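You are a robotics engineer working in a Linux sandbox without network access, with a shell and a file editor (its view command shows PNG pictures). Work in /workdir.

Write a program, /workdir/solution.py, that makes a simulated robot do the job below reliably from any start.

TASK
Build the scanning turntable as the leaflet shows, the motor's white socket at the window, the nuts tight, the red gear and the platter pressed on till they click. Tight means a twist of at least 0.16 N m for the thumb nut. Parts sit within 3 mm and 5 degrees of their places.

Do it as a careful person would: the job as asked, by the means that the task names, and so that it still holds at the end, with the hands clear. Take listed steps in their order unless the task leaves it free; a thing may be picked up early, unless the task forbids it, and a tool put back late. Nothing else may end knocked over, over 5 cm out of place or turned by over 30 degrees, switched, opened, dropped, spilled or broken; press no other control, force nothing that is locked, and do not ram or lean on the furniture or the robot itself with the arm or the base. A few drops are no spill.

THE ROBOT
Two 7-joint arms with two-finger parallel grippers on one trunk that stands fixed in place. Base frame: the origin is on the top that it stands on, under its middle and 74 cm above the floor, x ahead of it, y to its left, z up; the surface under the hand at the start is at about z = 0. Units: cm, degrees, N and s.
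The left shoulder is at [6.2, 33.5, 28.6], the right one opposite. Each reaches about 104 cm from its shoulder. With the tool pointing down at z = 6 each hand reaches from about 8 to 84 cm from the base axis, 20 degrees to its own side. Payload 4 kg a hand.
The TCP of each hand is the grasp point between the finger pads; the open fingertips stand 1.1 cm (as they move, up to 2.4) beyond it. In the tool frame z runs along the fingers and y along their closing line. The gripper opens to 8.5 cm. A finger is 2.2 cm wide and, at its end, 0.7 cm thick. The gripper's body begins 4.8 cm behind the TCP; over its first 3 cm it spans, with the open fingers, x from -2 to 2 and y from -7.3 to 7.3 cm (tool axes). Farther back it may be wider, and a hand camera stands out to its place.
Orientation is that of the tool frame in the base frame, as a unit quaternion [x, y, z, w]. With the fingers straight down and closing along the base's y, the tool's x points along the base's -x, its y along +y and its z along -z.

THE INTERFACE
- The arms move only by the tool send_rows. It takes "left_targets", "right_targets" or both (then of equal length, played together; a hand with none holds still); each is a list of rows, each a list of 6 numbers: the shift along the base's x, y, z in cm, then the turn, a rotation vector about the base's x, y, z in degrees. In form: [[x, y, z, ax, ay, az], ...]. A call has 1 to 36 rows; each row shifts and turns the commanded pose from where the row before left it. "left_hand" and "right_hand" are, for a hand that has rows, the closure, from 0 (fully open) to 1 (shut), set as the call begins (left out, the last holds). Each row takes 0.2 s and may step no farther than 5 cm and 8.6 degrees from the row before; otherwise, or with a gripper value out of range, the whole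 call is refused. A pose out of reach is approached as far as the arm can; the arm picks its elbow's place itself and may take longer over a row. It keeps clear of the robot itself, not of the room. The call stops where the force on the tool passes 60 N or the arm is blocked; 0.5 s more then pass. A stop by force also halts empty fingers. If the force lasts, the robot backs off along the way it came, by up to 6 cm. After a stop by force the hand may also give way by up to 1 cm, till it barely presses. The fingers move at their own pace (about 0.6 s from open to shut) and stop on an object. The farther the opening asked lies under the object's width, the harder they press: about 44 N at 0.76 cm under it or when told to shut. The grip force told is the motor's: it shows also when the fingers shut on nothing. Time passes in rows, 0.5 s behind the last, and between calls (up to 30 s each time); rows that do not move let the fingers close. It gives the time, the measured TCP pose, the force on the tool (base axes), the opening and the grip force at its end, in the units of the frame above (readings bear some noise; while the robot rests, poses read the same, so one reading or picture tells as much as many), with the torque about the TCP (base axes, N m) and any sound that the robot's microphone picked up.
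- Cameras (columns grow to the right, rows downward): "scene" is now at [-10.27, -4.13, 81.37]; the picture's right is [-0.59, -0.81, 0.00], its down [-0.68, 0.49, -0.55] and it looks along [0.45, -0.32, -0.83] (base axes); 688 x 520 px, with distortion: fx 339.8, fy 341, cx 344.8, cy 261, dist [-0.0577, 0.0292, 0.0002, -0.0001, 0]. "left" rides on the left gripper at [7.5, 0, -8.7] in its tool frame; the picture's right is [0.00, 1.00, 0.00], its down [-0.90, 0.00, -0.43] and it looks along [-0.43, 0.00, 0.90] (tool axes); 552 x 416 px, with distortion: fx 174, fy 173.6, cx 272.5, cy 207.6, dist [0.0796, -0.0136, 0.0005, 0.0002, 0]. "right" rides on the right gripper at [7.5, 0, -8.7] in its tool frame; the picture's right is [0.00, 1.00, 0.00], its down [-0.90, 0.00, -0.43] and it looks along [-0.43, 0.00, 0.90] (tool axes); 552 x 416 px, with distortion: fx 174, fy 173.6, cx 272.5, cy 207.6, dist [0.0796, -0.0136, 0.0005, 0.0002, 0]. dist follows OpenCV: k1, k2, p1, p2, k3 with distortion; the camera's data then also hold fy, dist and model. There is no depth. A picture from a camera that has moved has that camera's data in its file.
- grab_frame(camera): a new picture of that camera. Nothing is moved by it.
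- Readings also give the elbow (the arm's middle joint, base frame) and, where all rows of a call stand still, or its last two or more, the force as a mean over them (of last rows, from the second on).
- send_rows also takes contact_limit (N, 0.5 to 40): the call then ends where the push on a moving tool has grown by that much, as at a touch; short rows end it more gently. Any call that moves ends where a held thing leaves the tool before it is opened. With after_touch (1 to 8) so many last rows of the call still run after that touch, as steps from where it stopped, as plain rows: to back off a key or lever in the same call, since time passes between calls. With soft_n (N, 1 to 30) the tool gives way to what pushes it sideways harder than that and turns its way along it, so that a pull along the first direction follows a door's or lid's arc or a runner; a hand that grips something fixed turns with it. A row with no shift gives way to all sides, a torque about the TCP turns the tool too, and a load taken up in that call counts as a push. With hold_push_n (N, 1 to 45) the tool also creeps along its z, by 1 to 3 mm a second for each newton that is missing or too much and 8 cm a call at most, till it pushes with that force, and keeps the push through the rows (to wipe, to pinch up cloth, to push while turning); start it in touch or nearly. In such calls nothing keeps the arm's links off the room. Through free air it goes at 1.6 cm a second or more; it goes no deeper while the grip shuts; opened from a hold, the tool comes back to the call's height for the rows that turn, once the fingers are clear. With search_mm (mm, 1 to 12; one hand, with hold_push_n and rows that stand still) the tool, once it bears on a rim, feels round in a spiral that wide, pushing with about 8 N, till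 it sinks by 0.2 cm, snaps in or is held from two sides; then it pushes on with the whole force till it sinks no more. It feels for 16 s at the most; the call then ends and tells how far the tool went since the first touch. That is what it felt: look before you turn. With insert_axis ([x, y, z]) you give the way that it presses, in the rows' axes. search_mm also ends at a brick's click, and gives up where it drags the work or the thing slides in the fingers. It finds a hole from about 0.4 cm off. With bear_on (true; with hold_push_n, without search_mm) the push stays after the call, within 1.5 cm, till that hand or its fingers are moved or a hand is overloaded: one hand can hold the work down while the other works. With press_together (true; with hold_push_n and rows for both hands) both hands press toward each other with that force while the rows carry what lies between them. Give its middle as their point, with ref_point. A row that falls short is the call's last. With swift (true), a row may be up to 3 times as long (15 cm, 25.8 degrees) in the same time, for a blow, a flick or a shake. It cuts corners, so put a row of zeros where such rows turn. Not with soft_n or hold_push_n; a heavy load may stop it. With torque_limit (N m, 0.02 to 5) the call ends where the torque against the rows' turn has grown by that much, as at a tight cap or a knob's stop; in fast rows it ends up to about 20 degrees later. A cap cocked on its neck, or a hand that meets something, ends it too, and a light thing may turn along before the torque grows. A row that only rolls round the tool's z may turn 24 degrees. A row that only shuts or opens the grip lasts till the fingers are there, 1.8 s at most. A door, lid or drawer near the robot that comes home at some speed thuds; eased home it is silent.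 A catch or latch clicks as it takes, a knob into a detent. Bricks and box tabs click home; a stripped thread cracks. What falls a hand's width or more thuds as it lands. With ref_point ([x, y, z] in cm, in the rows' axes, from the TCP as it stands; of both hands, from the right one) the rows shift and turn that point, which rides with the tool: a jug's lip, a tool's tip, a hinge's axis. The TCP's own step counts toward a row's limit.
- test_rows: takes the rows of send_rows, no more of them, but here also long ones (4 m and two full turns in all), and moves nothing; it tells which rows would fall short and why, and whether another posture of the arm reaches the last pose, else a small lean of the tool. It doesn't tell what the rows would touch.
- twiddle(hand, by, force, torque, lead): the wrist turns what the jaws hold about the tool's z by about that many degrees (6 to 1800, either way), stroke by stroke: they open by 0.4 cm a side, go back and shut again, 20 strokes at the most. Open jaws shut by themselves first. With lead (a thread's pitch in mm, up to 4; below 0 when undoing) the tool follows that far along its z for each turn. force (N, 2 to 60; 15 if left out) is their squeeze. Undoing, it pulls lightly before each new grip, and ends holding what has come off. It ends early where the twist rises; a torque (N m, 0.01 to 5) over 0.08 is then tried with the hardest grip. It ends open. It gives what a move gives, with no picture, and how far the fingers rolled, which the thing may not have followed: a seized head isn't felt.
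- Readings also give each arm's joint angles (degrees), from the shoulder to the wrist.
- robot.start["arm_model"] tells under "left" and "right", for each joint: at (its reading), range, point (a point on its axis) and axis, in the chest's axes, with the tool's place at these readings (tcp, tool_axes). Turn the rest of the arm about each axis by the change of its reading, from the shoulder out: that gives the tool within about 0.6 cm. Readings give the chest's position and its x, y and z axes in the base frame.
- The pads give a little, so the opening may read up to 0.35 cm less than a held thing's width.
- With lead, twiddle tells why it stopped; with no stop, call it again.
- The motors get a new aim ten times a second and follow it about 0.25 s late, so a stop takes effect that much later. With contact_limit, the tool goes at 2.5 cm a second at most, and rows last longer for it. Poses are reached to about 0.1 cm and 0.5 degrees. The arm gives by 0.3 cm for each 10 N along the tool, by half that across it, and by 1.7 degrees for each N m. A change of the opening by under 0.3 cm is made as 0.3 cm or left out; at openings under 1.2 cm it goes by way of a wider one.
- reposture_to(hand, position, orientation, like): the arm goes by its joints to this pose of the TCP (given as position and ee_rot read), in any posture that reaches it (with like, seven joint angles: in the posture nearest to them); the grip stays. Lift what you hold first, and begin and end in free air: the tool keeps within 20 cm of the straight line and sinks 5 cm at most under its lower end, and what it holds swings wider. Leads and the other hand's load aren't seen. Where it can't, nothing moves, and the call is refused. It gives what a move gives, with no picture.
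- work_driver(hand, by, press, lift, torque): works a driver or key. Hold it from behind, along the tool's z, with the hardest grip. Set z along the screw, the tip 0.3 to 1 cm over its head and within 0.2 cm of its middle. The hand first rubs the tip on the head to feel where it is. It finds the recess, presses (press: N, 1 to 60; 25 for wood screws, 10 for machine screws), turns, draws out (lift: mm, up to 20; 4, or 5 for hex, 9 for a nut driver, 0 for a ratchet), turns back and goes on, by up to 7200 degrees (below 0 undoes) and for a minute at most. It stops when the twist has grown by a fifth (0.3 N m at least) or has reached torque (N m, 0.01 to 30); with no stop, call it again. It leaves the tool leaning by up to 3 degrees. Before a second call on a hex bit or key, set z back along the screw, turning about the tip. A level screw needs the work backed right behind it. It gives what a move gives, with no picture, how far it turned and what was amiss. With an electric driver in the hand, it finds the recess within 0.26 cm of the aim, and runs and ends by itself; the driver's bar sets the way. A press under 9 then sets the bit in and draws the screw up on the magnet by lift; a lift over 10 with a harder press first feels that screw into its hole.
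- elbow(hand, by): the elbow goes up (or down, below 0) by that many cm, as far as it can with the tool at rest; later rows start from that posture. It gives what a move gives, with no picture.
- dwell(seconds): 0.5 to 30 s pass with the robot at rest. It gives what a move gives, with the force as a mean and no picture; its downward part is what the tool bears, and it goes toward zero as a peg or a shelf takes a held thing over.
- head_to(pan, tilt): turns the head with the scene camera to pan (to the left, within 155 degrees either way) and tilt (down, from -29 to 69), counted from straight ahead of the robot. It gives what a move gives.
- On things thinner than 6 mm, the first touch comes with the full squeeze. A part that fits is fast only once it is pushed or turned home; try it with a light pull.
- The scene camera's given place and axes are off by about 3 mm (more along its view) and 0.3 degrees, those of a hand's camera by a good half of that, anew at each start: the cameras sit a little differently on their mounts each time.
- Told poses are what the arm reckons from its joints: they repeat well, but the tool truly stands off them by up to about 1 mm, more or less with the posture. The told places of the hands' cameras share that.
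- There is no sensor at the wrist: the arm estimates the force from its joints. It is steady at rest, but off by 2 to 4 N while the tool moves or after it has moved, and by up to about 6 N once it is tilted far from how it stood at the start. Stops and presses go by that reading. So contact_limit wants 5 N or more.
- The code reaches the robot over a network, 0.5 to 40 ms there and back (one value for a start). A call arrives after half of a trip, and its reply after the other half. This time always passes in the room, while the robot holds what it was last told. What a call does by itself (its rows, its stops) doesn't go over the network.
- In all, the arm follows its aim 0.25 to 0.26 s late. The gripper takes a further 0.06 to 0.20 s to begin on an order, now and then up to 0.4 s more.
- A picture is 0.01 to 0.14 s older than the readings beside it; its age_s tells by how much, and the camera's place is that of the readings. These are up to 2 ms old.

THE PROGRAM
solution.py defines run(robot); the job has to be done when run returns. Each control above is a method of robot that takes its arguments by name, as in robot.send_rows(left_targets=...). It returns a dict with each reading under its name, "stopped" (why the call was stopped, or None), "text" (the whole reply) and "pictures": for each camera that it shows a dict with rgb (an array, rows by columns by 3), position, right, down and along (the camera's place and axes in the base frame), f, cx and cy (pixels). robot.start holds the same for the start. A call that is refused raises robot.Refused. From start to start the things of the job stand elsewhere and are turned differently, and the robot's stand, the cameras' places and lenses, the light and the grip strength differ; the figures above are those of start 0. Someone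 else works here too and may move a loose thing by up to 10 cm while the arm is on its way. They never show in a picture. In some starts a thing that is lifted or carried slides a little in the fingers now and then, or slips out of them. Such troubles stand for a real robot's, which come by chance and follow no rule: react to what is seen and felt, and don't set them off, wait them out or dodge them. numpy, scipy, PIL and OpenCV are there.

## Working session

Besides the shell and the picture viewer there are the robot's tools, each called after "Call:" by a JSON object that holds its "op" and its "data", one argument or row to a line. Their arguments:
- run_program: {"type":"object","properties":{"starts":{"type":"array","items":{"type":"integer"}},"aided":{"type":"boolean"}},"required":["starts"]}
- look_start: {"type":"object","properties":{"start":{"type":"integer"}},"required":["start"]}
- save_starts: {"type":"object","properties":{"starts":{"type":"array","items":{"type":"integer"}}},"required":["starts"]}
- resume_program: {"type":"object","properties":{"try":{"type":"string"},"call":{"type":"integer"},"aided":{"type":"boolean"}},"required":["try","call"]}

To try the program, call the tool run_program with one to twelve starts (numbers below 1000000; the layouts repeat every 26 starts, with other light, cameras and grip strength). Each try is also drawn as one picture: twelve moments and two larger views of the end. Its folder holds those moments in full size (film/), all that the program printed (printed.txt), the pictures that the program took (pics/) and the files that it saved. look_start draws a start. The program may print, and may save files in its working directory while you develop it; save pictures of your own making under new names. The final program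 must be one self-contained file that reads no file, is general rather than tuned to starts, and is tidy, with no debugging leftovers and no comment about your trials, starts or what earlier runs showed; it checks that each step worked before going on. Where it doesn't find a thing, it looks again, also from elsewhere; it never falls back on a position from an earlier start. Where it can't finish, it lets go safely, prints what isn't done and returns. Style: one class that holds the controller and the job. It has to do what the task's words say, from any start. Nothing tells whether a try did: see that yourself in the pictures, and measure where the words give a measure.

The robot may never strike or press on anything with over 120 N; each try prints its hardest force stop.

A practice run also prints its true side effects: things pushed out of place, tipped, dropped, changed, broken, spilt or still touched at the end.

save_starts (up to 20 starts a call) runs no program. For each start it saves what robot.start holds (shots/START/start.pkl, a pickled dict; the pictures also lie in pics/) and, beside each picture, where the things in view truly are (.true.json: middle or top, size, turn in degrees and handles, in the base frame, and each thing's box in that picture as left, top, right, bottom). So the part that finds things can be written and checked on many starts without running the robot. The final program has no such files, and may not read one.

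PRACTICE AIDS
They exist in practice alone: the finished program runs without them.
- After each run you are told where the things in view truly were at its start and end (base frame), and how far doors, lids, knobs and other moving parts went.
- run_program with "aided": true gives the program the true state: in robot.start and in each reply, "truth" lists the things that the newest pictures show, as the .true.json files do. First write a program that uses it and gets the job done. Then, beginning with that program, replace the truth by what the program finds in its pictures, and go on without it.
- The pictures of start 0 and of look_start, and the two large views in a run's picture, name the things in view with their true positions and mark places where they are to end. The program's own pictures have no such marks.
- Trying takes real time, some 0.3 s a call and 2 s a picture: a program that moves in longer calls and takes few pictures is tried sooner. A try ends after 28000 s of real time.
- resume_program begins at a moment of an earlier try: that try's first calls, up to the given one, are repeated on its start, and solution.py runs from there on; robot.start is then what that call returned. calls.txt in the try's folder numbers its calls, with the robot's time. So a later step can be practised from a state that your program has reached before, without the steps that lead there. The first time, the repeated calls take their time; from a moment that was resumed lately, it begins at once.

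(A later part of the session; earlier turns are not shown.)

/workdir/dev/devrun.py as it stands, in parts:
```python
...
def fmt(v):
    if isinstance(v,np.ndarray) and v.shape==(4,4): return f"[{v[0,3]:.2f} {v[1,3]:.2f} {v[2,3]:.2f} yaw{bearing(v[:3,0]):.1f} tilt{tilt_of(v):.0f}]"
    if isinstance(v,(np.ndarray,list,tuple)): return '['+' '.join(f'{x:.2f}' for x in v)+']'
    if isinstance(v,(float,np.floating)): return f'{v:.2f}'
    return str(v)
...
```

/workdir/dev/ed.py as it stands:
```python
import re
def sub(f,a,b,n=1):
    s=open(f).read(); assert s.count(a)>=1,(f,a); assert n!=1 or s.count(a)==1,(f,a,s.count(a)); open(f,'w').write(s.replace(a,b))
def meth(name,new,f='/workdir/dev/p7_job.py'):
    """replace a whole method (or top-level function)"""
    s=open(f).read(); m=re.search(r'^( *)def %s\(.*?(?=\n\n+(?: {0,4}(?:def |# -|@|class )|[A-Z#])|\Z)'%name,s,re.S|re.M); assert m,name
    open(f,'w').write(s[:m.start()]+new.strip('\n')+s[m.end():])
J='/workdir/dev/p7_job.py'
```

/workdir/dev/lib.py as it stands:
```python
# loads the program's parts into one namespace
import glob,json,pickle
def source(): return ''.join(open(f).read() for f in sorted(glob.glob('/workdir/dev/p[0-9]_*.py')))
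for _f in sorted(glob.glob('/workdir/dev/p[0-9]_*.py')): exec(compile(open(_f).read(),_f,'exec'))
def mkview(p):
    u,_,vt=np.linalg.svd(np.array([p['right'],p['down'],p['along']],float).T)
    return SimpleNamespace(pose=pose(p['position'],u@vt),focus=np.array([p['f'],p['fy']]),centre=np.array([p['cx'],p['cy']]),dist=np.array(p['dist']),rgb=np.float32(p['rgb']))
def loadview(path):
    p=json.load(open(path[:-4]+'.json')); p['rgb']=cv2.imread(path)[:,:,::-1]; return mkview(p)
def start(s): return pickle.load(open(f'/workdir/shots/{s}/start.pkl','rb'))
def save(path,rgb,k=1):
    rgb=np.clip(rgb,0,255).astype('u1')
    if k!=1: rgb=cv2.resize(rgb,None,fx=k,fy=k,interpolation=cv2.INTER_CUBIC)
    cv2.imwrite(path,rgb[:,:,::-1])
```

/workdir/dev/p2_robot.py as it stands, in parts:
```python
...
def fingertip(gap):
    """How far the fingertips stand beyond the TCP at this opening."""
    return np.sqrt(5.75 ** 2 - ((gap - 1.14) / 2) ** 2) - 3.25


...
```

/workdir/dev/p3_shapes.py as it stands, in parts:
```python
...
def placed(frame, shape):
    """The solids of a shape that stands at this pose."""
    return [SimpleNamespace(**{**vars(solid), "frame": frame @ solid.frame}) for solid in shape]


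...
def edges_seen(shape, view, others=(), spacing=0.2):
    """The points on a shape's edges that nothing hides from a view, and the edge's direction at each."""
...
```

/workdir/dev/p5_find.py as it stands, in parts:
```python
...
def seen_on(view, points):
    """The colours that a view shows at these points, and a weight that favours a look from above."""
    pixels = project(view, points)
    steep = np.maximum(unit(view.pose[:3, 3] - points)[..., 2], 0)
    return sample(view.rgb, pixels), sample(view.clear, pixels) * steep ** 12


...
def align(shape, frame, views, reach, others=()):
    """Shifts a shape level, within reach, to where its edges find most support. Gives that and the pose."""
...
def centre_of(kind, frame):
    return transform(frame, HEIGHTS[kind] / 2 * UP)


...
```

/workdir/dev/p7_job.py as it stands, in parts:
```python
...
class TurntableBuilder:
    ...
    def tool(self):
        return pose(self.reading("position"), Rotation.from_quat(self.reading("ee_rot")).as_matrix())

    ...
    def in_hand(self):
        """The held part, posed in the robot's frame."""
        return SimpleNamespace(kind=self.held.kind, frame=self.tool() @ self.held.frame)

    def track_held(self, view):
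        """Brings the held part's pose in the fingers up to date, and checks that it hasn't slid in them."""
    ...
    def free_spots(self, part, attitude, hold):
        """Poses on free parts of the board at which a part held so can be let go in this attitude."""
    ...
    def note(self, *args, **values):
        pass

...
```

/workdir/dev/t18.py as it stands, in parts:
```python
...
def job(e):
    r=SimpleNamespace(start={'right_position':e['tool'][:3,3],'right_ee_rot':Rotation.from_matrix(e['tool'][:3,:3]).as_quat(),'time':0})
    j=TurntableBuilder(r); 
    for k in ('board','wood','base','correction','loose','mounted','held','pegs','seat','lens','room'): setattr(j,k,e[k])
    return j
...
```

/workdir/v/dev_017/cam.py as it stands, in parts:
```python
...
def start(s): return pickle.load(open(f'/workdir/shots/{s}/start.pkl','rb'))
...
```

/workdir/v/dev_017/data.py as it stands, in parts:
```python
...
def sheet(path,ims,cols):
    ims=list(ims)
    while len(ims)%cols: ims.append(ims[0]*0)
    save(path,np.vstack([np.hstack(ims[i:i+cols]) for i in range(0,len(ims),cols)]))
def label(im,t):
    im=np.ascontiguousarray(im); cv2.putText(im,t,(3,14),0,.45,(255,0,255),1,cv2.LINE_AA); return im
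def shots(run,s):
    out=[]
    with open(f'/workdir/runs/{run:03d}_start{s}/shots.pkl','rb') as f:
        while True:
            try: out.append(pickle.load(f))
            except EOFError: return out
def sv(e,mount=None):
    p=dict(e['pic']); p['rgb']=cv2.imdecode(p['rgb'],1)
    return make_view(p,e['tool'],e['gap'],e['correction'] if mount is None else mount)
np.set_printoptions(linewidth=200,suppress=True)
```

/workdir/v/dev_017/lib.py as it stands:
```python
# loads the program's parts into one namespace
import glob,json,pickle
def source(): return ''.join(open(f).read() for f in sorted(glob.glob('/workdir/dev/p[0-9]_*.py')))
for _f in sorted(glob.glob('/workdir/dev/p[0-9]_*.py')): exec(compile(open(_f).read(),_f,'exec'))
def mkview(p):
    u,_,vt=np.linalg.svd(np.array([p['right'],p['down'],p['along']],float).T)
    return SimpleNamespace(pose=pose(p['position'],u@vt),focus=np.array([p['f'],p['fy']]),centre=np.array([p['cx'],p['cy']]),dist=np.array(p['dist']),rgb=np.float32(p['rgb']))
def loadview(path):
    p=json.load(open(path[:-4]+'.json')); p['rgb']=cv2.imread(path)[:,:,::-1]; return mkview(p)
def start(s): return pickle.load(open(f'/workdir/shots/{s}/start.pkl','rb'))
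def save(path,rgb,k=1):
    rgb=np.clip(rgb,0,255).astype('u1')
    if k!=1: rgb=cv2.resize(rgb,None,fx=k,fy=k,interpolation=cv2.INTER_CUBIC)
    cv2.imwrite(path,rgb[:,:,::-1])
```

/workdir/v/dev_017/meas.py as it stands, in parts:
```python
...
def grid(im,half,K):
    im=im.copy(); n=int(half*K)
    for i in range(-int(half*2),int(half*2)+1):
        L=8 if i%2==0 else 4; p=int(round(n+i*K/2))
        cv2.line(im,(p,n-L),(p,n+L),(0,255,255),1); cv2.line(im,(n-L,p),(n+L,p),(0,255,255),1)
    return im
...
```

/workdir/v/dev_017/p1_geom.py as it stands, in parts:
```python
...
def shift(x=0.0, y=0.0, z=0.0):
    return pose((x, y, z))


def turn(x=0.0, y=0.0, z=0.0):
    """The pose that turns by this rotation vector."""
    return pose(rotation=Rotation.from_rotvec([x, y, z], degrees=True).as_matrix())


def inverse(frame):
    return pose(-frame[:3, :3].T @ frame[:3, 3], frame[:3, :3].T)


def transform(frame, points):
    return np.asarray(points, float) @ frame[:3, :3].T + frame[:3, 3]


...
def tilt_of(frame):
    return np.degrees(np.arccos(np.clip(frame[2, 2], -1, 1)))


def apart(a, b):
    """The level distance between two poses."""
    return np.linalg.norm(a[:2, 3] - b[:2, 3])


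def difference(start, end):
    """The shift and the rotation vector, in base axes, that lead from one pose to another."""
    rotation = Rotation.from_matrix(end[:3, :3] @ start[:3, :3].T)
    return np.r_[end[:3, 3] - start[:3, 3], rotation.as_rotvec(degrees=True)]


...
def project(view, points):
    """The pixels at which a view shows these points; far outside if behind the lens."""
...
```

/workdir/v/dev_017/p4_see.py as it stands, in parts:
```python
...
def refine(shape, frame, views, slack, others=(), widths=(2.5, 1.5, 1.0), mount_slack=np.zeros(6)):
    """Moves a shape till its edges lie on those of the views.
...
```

View /tmp/a.png

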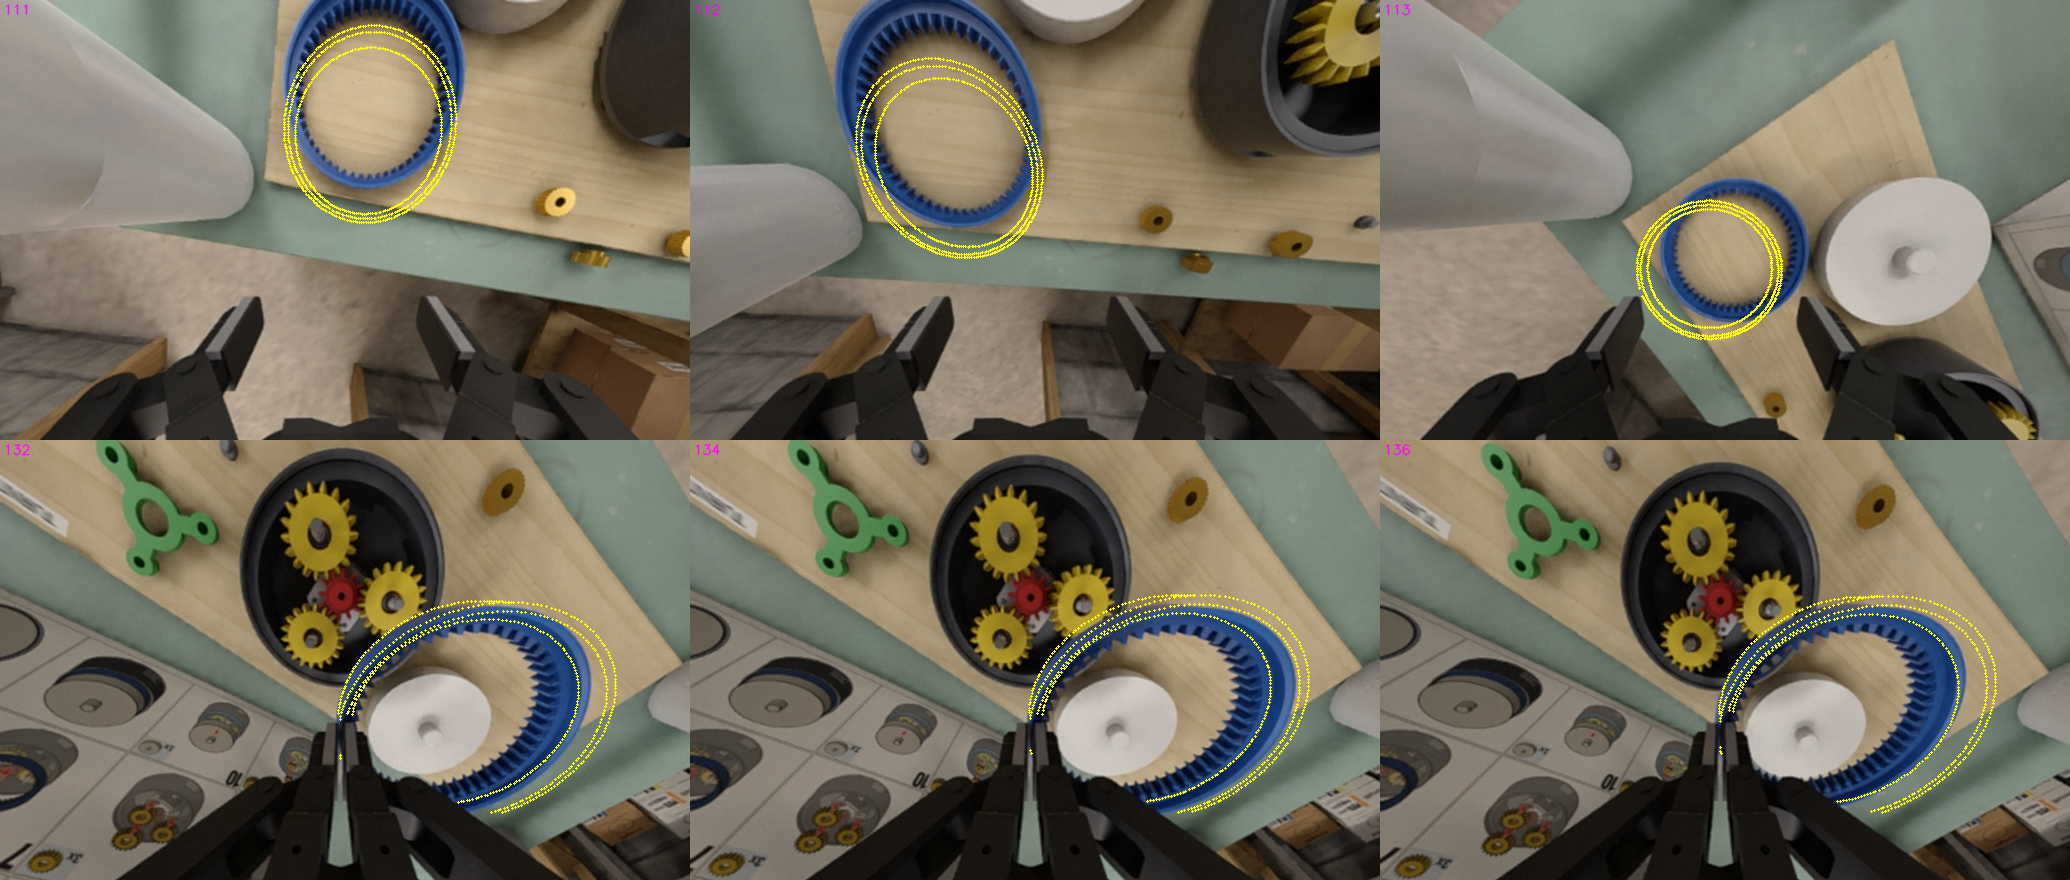

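```bash
cd /workdir/dev; grep -h "lowered kind=platter\|touch kind=platter\|grip kind=platter" ../runs/018_start*/notes.txt | cut -c1-150; grep -h survey ../runs/018_start{86,92}/notes.txt | cut -c1-250; cat > a.py <<'E'
from data import *
ims=[]
for run,s in ((18,86),(18,92),(18,98),(17,54)):
    A=shots(run,s); e=A[16]; V=[sv(x,e['correction']) for x in A[:10]]
    P=grid(e['board']@shift(y=-3,z=-1.2),52,28,.11)[::-1]; T=0;W=1e-6
    for v in V:
        rgb,w=seen_on(v,P); T=T+rgb*w[...,None]; W=W+w
    im=np.uint8(np.clip(T/W[...,None],0,255)).copy()
    for p in e['loose']:
        c=transform(inverse(e['board']),centre_of(p.kind,p.frame)); cv2.putText(im,p.kind[:3],(int((c[0]+52)/.11),int((25-c[1])/.11)),0,.5,(255,0,255),1)
    ims.append(label(im,str(s)))
sheet('/tmp/a.png',ims,2)
E
python a.py
```

```text
1059 c884 #172 grip kind=platter gap=2.15 off=[-0.04 -0.08 -0.02]
1070 c897 #173 lowered kind=platter foot=6.95 off=[-0.03 -0.02] force=[-0.10 0.10 1.20]
1078 c906 #174 touch kind=platter high=0.09 force=[-1.00 -0.20 1.70]
1270 c1023 #232 grip kind=platter gap=2.17 off=[0.04 0.05 0.00]
1285 c1036 #233 lowered kind=platter foot=7.20 off=[0.01 0.04] force=[-0.50 -0.60 0.20]
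1315 c1051 #234 lowered kind=platter foot=7.19 off=[0.03 0.01] force=[-0.60 -0.50 0.40]
1323 c1060 #235 touch kind=platter high=0.04 force=[-0.60 -0.70 0.20]
1087 c901 #186 grip kind=platter gap=2.21 off=[0.08 -0.02 0.01]
1099 c914 #187 lowered kind=platter foot=6.94 off=[0.05 0.01] force=[-0.60 -0.90 2.00]
1107 c923 #188 touch kind=platter high=0.06 force=[-1.90 -1.80 8.30]
55 c33 #13 survey found=pla1.3/1.0 rin1.1/0.8 bri1.0/0.7 mot1.0/1.0 sun1.1/0.8 pla1.2/0.9 pla1.1/0.8 pla1.0/1.0 nut1.2/1.0 nut1.2/0.9 nut0.9/0.7 bea1.1/0.9 bea1.1/0.9 bea1.0/0.9 spa1.0/0.9 spa0.9/0.8 spa0.8/0.9 corr=[0.01 -0.11 -0.30 -0.30 -0.16 -0.0
101 c59 #26 survey found=pla1.3/1.0 rin1.0/0.8 bri1.0/0.7 mot1.1/1.0 sun1.1/0.8 pla1.2/0.9 pla1.1/0.8 pla1.0/0.9 nut1.2/1.0 nut1.2/0.9 nut0.8/0.5 bea1.1/0.9 bea1.1/0.8 bea1.0/0.9 spa1.0/0.9 spa1.0/0.9 spa0.9/0.9 corr=[0.01 -0.11 -0.30 -0.30 -0.16 -0.
147 c85 #39 survey found=pla1.3/1.0 rin1.1/0.8 bri1.0/0.7 mot1.1/1.0 sun1.0/0.8 pla1.2/0.9 pla1.2/0.8 pla1.0/0.9 nut1.2/0.9 nut1.2/0.9 nut0.8/0.5 bea1.1/0.9 bea1.1/0.8 bea1.0/0.9 spa1.0/0.9 spa0.9/0.8 spa0.9/0.9 corr=[0.01 -0.11 -0.30 -0.30 -0.16 -0.
201 c117 #55 survey found=pla1.3/1.0 rin1.1/0.8 bri1.0/0.7 mot1.1/1.0 sun1.0/0.8 pla1.2/0.9 pla1.2/0.9 pla1.0/1.0 nut1.2/1.0 nut1.2/0.9 nut0.9/0.5 bea1.1/0.9 bea1.0/0.9 bea1.0/0.9 spa1.0/0.9 spa0.9/0.8 spa0.9/0.9 corr=[0.01 -0.11 -0.30 -0.30 -0.16 -0
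246 c143 #68 survey found=pla1.3/1.0 rin1.0/0.8 bri1.0/0.7 mot1.0/1.0 sun1.0/0.8 pla1.2/0.9 pla1.0/1.0 pla1.1/0.8 nut1.2/1.0 nut1.2/0.9 nut0.8/0.5 bea1.1/0.9 bea1.0/0.9 bea1.0/0.9 spa1.0/0.9 spa0.9/0.8 spa0.8/0.9 corr=[0.01 -0.11 -0.30 -0.30 -0.16 -0
299 c175 #84 survey found=pla1.3/1.0 rin1.1/0.8 bri1.0/0.7 mot1.1/1.0 sun1.0/0.8 pla1.2/0.9 pla1.2/0.8 pla1.0/0.9 nut1.2/1.0 nut1.2/0.9 nut0.9/0.5 bea1.1/0.9 bea1.1/0.9 bea1.0/0.9 spa1.0/0.9 spa0.9/0.8 spa0.8/0.9 corr=[0.01 -0.11 -0.30 -0.30 -0.16 -0
343 c201 #97 survey found=pla1.3/1.0 rin1.1/0.8 bri1.0/0.7 mot1.1/1.0 sun1.0/0.8 pla1.2/0.9 pla1.2/0.8 pla1.0/0.9 nut1.2/1.0 nut1.2/0.9 nut0.9/0.5 bea1.0/0.9 bea1.0/0.8 bea1.0/0.9 spa1.0/0.9 spa0.9/0.8 spa0.9/0.8 corr=[0.01 -0.11 -0.30 -0.30 -0.16 -0
57 c33 #13 survey found=pla1.3/1.0 rin1.0/0.8 bri1.1/0.7 mot1.1/0.9 sun1.1/0.8 pla1.2/0.9 pla1.1/0.9 pla1.1/0.8 nut1.2/0.9 nut0.7/0.9 nut0.8/0.7 bea1.1/0.9 bea1.1/0.8 bea1.1/0.9 spa1.0/0.8 spa1.0/0.8 spa1.0/0.8 corr=[-0.07 -0.15 -0.20 -0.11 0.02 -0.2
105 c59 #26 survey found=pla1.3/1.0 rin1.0/0.8 bri1.1/0.7 mot1.1/0.9 sun1.1/0.8 pla1.1/0.9 pla1.1/0.9 pla1.1/0.8 nut1.2/0.9 nut0.7/0.9 nut0.9/0.5 bea1.1/0.9 bea1.1/0.9 bea1.0/0.8 spa1.0/0.8 spa1.0/0.8 spa1.0/0.8 corr=[-0.07 -0.15 -0.20 -0.11 0.02 -0.
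150 c85 #39 survey found=pla1.3/1.0 rin1.0/0.8 bri1.0/0.7 mot1.1/0.9 sun1.1/0.8 pla1.1/0.9 pla1.1/0.9 pla1.1/0.8 nut1.2/0.9 nut0.6/0.9 nut0.9/0.5 bea1.1/0.9 bea1.1/0.9 bea1.0/0.8 spa1.1/0.8 spa1.0/0.8 spa1.0/0.8 corr=[-0.07 -0.15 -0.20 -0.11 0.02 -0.
204 c117 #55 survey found=pla1.3/1.0 rin1.0/0.8 bri1.0/0.7 mot1.2/0.9 sun1.1/0.8 pla1.1/0.9 pla1.1/0.9 pla1.1/0.8 nut1.2/0.9 nut0.6/0.9 nut0.9/0.5 bea1.1/0.9 bea1.0/0.9 bea1.0/0.8 spa1.1/0.8 spa1.0/0.8 spa0.9/0.8 corr=[-0.07 -0.15 -0.20 -0.11 0.02 -0
251 c143 #68 survey found=pla1.3/1.0 rin1.0/0.8 bri1.0/0.7 mot1.1/0.9 sun1.1/0.8 pla1.1/0.9 pla1.1/0.9 pla1.1/0.9 nut1.2/0.9 nut0.6/0.9 nut0.8/0.5 bea1.1/0.9 bea1.1/0.9 bea1.0/0.8 spa1.0/0.8 spa1.0/0.8 spa0.9/0.8 corr=[-0.07 -0.15 -0.20 -0.11 0.02 -0
303 c175 #84 survey found=pla1.3/1.0 rin1.0/0.8 bri1.1/0.7 mot1.1/0.9 sun1.1/0.8 pla1.1/0.9 pla1.1/0.9 pla1.1/0.8 nut1.2/0.9 nut0.6/0.9 nut0.8/0.5 bea1.1/0.9 bea1.1/0.9 bea1.0/0.8 spa1.0/0.8 spa1.0/0.8 spa1.0/0.8 corr=[-0.07 -0.15 -0.20 -0.11 0.02 -0
348 c201 #97 survey found=pla1.3/1.0 rin1.0/0.8 bri1.1/0.7 mot1.1/0.9 sun1.1/0.8 pla1.1/0.9 pla1.1/0.9 pla1.1/0.8 nut1.1/0.9 nut0.6/0.9 nut0.8/0.5 bea1.1/0.9 bea1.1/0.9 bea1.0/0.8 spa1.1/0.8 spa0.9/0.8 spa1.0/0.8 corr=[-0.07 -0.15 -0.20 -0.11 0.02 -0
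```

View /tmp/a.png

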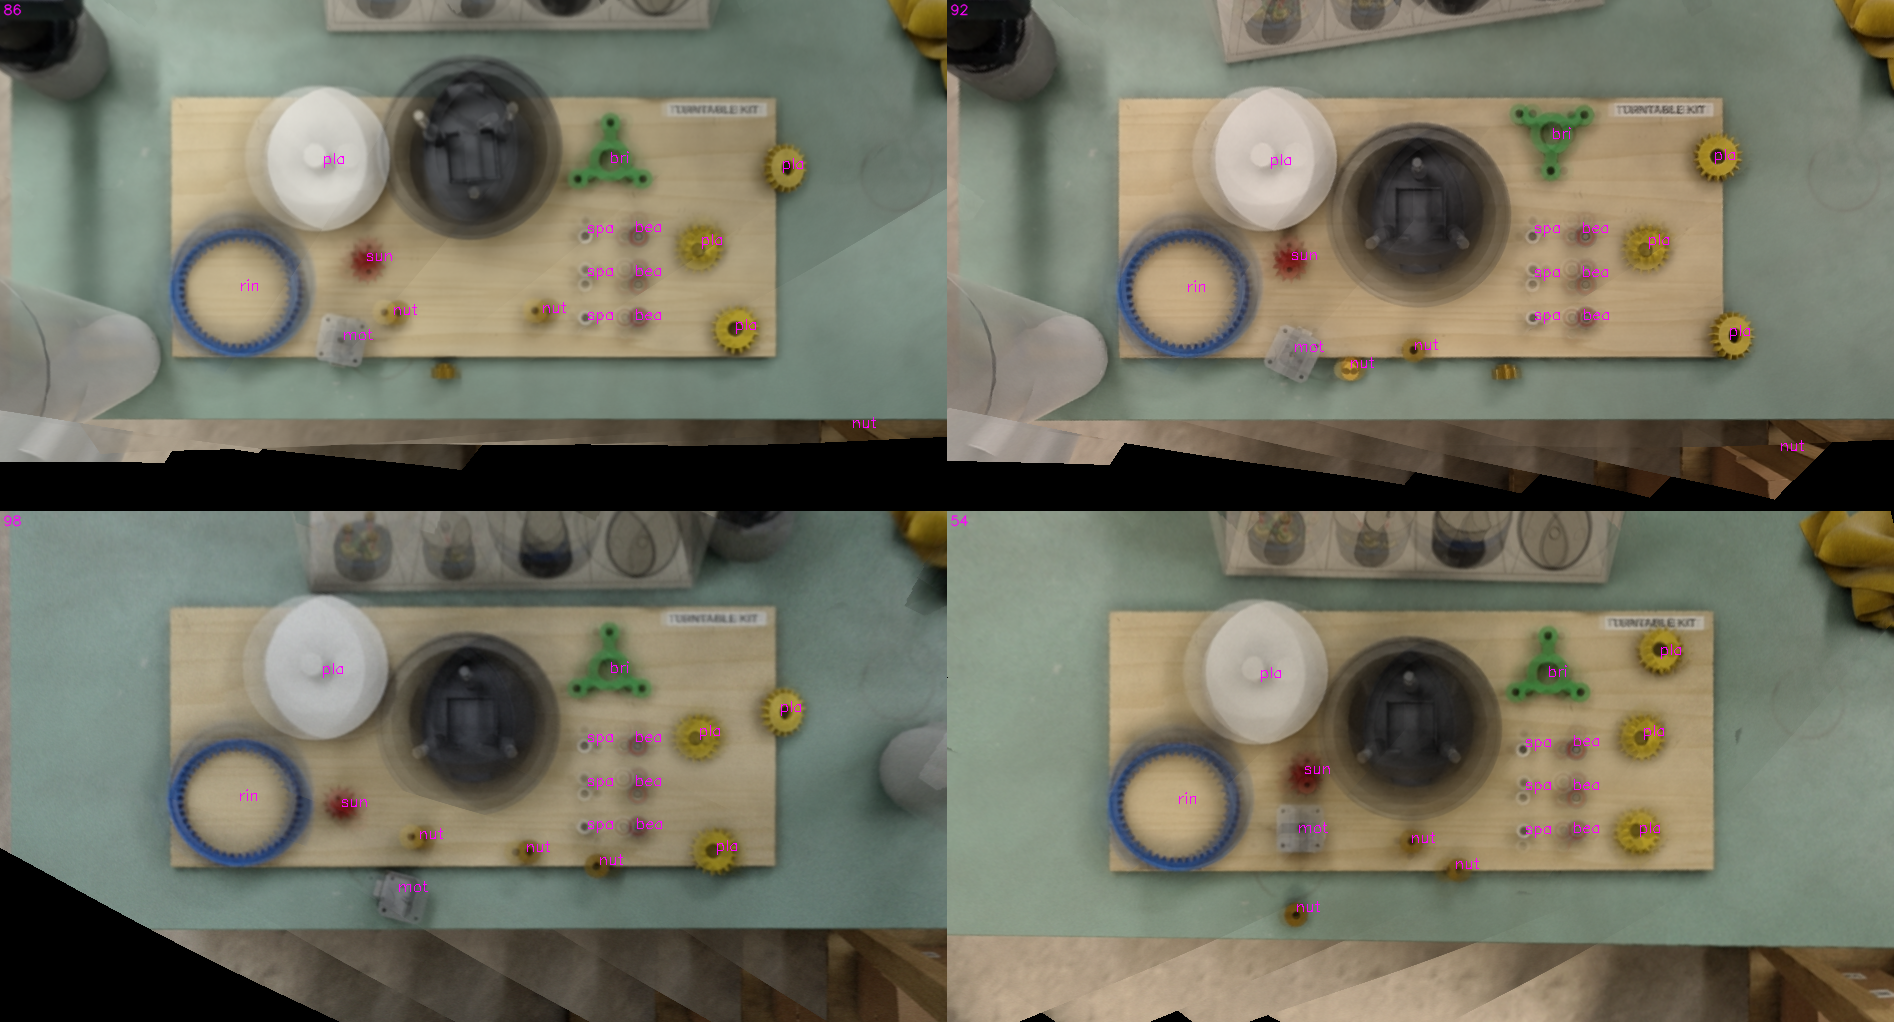

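```bash
cd /workdir/dev; wc -l ../runs/018_start78/calls.txt; cat > a.py <<'E'
from t18 import *
A=shots(18,78); e=A[139]; j=job(e); v=sv(e); j.note=lambda t,**k:print(t,{a:devrun.fmt(b) for a,b in k.items()})
print(devrun.fmt(j.in_hand().frame))
try: j.track_held(v)
except RuntimeError as x: print(x)
print(devrun.fmt(j.in_hand().frame), [ (t['centre'],t['tilt'],t['foot_top_z']) for t in e['truth'] if 'ring gear' in t['name']])
g=next(j.free_spots(j.in_hand(),np.eye(4),inverse(j.held.frame))); print(devrun.fmt(g), devrun.fmt(g@inverse(j.held.frame)))
print([devrun.fmt(p.frame) for p in j.pegs]); print([(p.kind,devrun.fmt(p.frame)) for p in j.loose])
E
python a.py
```

```text
723 ../runs/018_start78/calls.txt
[36.90 -11.69 13.15 yaw-94.6 tilt0]
held {'kind': 'ring', 'score': '0.73', 'moved': '[0.02 0.19 0.04 0.29 0.14 0.01]', 'far': '0.85', 'way': '0.72'}
the ring has slid in the fingers
[36.95 -11.69 13.41 yaw-94.6 tilt4] [([37.0, -11.5, 14.1], 3, [12.6, 15.6])]
[22.58 -27.94 1.20 yaw-30.0 tilt0] [29.26 -29.68 4.40 yaw74.9 tilt177]
['[64.41 -19.14 1.20 yaw0.0 tilt0]', '[64.43 -28.71 1.20 yaw0.0 tilt0]', '[64.44 -23.91 1.20 yaw0.0 tilt0]', '[59.11 -23.95 1.20 yaw0.0 tilt0]', '[59.11 -19.14 1.20 yaw0.0 tilt0]', '[59.12 -28.73 1.20 yaw0.0 tilt0]']
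[('platter', '[30.11 -11.60 1.20 yaw0.0 tilt0]'), ('bridge', '[61.68 -11.55 1.20 yaw-0.1 tilt0]'), ('nut', '[52.61 -29.73 1.20 yaw0.0 tilt0]'), ('nut', '[45.05 -28.34 1.20 yaw0.0 tilt0]'), ('nut', '[34.82 -36.71 0.00 yaw0.0 tilt0]')]
```

View /workdir/runs/018_start78/film/11_877s.png

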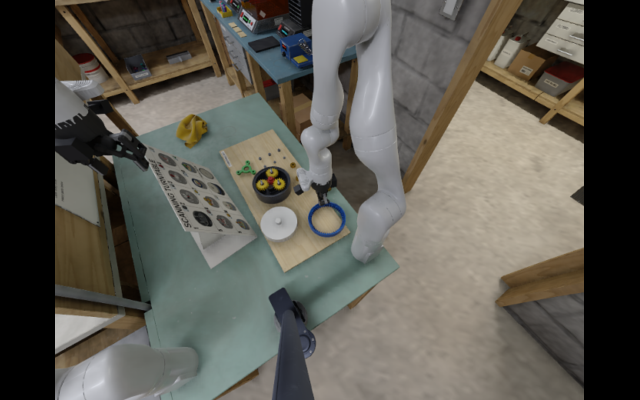

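```bash
cd /workdir/dev; cp -r ../dev ../v/dev_018 2>/dev/null; cat > e1.py <<'E'
from ed import *
meth('track_held','''
    def track_held(self, view):
        """Brings the held part's pose in the fingers up to date, and checks that it hasn't slid in them."""
        kind, before = self.held.kind, self.in_hand().frame
        pinch = self.tool() @ shift(z=fingertip(GRIPS[kind][0]) - 0.5)
        shape = placed(inverse(pinch) @ before, SHAPES[kind])
        droop, twist = kind == "ring", kind in ("ring", "bridge")
        starts = [align(shape, pinch @ turn(x=angle), [view], 0.2) for angle in np.arange(-8 * droop, 8 * droop + 0.1, 0.5)]
        near, score, _ = refine(shape, max(starts, key=lambda start: start[0])[1], [view], (0.3, 0.1 * (not droop), 0, droop, 1, twist))
        far = align(shape, near, [view], 0.9)[1]
        for _ in range(3):
            far, far_score, _ = refine(shape, far, [view], (0.4, 0.1, 0.4, 2 * droop, 3, twist))
        near, far = (moved @ inverse(pinch) @ before for moved in (near, far))
        way = np.linalg.norm(transform(far, RIM_POINTS[kind]) - transform(near if droop else before, RIM_POINTS[kind]), axis=1).max()
        self.held.slid = way > 0.35 + RADII[kind] / 40 and far_score > score + 0.03 or apart(near, before) > 0.35
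        self.note("held", kind=kind, score=score / LOOKS[kind][2], moved=difference(before, near), far=far_score / LOOKS[kind][2], way=way)
        if max(score, far_score) > 0.4 * LOOKS[kind][2]:
            self.held.frame = inverse(self.tool()) @ (far if self.held.slid else near)
        if self.held.slid:
            raise RuntimeError(f"the {kind} has slid in the fingers")
''')
E
python e1.py; cat > a.py <<'E'
from t18 import *
import copy
for s in (78,80,81,98):
  A=shots(18,s); out=[]; first=None
  for i,e in enumerate(A):
    if e['held'] is None or e['held'].kind!='ring': first=None; continue
    if e['who'][-3:]!=['hover','aim','look'] or e['tool'][2,3]<15.5: continue
    if first is None: first=copy.deepcopy(e['held'])
    j=job(e); j.held=copy.deepcopy(first); N={}; j.note=lambda t,**k:N.update(k)
    try: j.track_held(sv(e)); r=''
    except RuntimeError as x: r='SLID'
    t=[t for t in e['truth'] if 'ring gear' in t['name']][0]; f=j.in_hand().frame
    d=inverse(e['tool'])[:3,:3]@(t['centre']-centre_of('ring',f))
    out.append(f"{i}:{N['score']:.2f}/{N['far']:.2f} w{N['way']:.1f} t{tilt_of(f):.0f}/{t['tilt']} d{d[0]:.2f},{d[1]:.2f},{d[2]:.2f}{r}")
  print(s,' | '.join(out))
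E
python a.py
```

```text
78 115:0.86/0.89 w0.2 t1/1 d0.10,-0.08,0.12 | 117:0.86/0.88 w0.1 t1/0 d0.02,0.01,0.13 | 119:0.86/0.89 w0.1 t2/1 d0.05,-0.10,0.20 | 121:0.82/0.88 w0.2 t2/1 d0.11,-0.08,0.14 | 123:0.90/0.90 w0.1 t1/0 d0.11,0.03,0.13 | 125:0.87/0.93 w0.2 t1/2 d0.12,0.01,0.06 | 127:0.89/0.91 w0.2 t1/1 d0.05,-0.04,0.14 | 129:0.78/0.82 w0.2 t2/1 d0.09,0.04,0.18 | 131:0.88/0.92 w0.1 t1/0 d0.02,0.07,0.13 | 133:0.88/0.91 w0.2 t0/1 d0.07,0.12,0.08 | 135:0.88/0.91 w0.1 t1/1 d0.03,0.04,0.08 | 137:0.82/0.91 w0.2 t1/1 d0.11,0.03,0.06 | 139:0.91/0.91 w0.1 t3/3 d0.02,0.07,-0.02
80 111:0.80/0.87 w0.4 t0/0 d-0.07,0.12,0.06 | 113:0.82/0.87 w0.3 t0/0 d0.02,0.05,0.07 | 115:0.80/0.88 w0.3 t1/1 d-0.03,0.06,-0.03 | 117:0.81/0.79 w0.2 t5/3 d0.02,-0.04,0.09 | 119:0.80/0.78 w0.2 t3/1 d0.06,0.00,0.01 | 121:0.80/0.80 w0.2 t5/3 d0.02,0.06,0.16 | 126:0.81/0.87 w0.3 t0/0 d-0.01,-0.04,0.03 | 128:0.82/0.87 w0.4 t0/0 d-0.01,-0.01,0.01 | 130:0.82/0.87 w0.4 t1/1 d0.01,0.06,0.03 | 132:0.80/0.86 w0.4 t0/1 d-0.01,0.07,0.08 | 137:0.80/0.80 w0.1 t1/0 d-0.08,-0.00,0.05 | 139:0.80/0.85 w0.3 t0/1 d-0.10,0.07,-0.04 | 141:0.80/0.87 w0.4 t2/2 d-0.01,0.07,0.05 | 143:0.80/0.88 w0.5 t1/1 d-0.06,0.06,0.09 | 145:0.78/0.89 w0.5 t2/2 d-0.07,0.22,0.20 | 147:0.78/0.81 w0.4 t1/1 d-0.03,-0.00,-0.02 | 149:0.82/0.88 w0.4 t1/0 d0.03,0.07,0.09 | 151:0.80/0.86 w0.4 t0/0 d-0.04,0.10,0.08 | 153:0.79/0.87 w0.3 t1/1 d-0.02,0.04,-0.08 | 155:0.83/0.87 w0.3 t0/2 d0.01,0.03,0.15 | 157:0.82/0.88 w0.4 t1/2 d-0.03,0.20,0.15
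81 132:0.83/0.88 w0.4 t5/5 d0.06,0.02,0.09 | 134:0.85/0.90 w0.3 t2/3 d0.12,-0.03,0.05 | 136:0.89/0.94 w0.3 t6/7 d0.07,0.01,0.11 | 185:0.68/0.74 w0.3 t1/3 d0.14,0.01,0.02 | 187:0.81/0.88 w0.2 t1/2 d0.12,0.03,0.13 | 189:0.70/0.88 w0.5 t1/3 d0.02,-0.14,0.27 | 191:0.71/0.74 w0.4 t2/3 d0.05,-0.01,0.14 | 193:0.76/0.87 w0.3 t2/1 d0.12,0.01,0.17 | 195:0.67/0.70 w0.2 t3/1 d0.09,-0.01,-0.02 | 197:0.63/0.74 w0.4 t4/1 d0.03,0.21,0.15 | 199:0.72/0.74 w0.4 t4/0 d0.14,-0.01,0.16 | 201:0.64/0.65 w0.1 t5/0 d0.08,0.09,-0.23 | 203:0.72/0.74 w0.2 t4/0 d0.15,0.01,0.14 | 205:0.65/0.72 w0.6 t6/1 d0.16,0.18,-0.42SLID | 207:0.69/0.73 w0.4 t6/1 d0.04,0.06,-0.14 | 209:0.65/0.68 w0.4 t6/1 d0.11,0.16,-0.27 | 211:0.64/0.51 w0.8 t6/1 d0.05,0.13,-0.20 | 213:0.65/0.68 w0.3 t7/3 d0.05,0.09,-0.22 | 215:0.62/0.70 w0.6 t6/1 d0.04,0.22,-0.46SLID | 217:0.62/0.72 w0.7 t6/1 d0.06,0.27,-0.54SLID
98 130:0.88/0.88 w0.1 t1/0 d-0.19,0.02,-0.02 | 132:0.87/0.89 w0.1 t0/1 d-0.25,0.13,-0.12 | 134:0.86/0.87 w0.1 t1/1 d-0.12,0.12,-0.05 | 136:0.85/0.86 w0.0 t1/1 d-0.18,0.13,-0.06 | 138:0.85/0.85 w0.1 t0/0 d-0.21,0.08,-0.03 | 140:0.88/0.88 w0.1 t1/1 d-0.20,0.02,-0.05 | 142:0.87/0.88 w0.1 t0/0 d-0.24,-0.03,0.01 | 144:0.87/0.88 w0.1 t0/0 d-0.14,0.09,0.01 | 146:0.88/0.89 w0.2 t1/1 d-0.11,-0.03,0.03 | 148:0.85/0.87 w0.1 t0/0 d-0.18,-0.02,0.05 | 150:0.82/0.85 w0.2 t0/0 d-0.17,-0.02,-0.01 | 152:0.84/0.84 w0.1 t1/1 d-0.15,0.04,-0.04 | 154:0.77/0.84 w0.3 t2/2 d-0.20,-0.07,0.09 | 156:0.87/0.90 w0.1 t2/2 d-0.18,0.00,-0.05 | 161:0.82/0.81 w0.2 t0/0 d-0.14,-0.04,0.10 | 163:0.76/0.80 w0.2 t3/2 d-0.16,-0.13,0.01 | 165:0.74/0.78 w0.2 t1/0 d-0.17,0.11,0.21 | 167:0.81/0.80 w0.1 t1/0 d-0.17,-0.10,0.12 | 169:0.76/0.78 w0.1 t1/0 d-0.17,0.04,0.16 | 171:0.77/0.78 w0.1 t2/0 d-0.11,-0.12,0.12
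```

```bash
cd /workdir/dev; cat > a.py <<'E'
from t18 import *
import copy
ims=[]
for s,i in ((80,111),(98,130)):
    A=shots(18,s); e=A[i]; j=job(e); v=sv(e); j.note=lambda t,**k:print(t,{a:devrun.fmt(b) for a,b in k.items()})
    j.track_held(v); f=j.in_hand().frame
    sh=SHAPES['ring']; g=f
    for _ in range(4): g,sc,_m=refine(sh,g,[v],(.3,.3,.3,2,2,0))
    print(sc/.55,(inverse(e['tool'])[:3,:3]@difference(f,g).reshape(2,3).T).T.round(2))
    c=project(v,centre_of('ring',f)); x0=int(np.clip(c[0]-110,0,552-240)); 
    im=cv2.resize(np.uint8(np.clip(v.rgb*1.5,0,255))[105:305,x0:x0+240],None,fx=4,fy=4,interpolation=cv2.INTER_CUBIC)
    p,a=edges_seen(placed(f,sh),v,spacing=.5)
    for q in (project(v,p)-(x0,105))*4+1.5: cv2.circle(im,tuple(np.int32(q+.5)),1,(255,255,0),-1)
    ims.append(label(im,str(i)))
sheet('/tmp/a.png',ims,2)
E
python a.py
```

```text
held {'kind': 'ring', 'score': '0.80', 'moved': '[-0.05 0.11 0.03 -0.08 -0.28 -0.02]', 'far': '0.87', 'way': '0.44'}
0.8748660145142068 [[ 0.01  0.14  0.23]
 [-1.41 -0.62  0.01]]
held {'kind': 'ring', 'score': '0.88', 'moved': '[0.22 0.05 -0.08 -0.70 -0.08 -0.01]', 'far': '0.88', 'way': '0.08'}
0.8836018344098407 [[-0.   -0.01  0.04]
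 [ 0.35  0.07  0.  ]]
```

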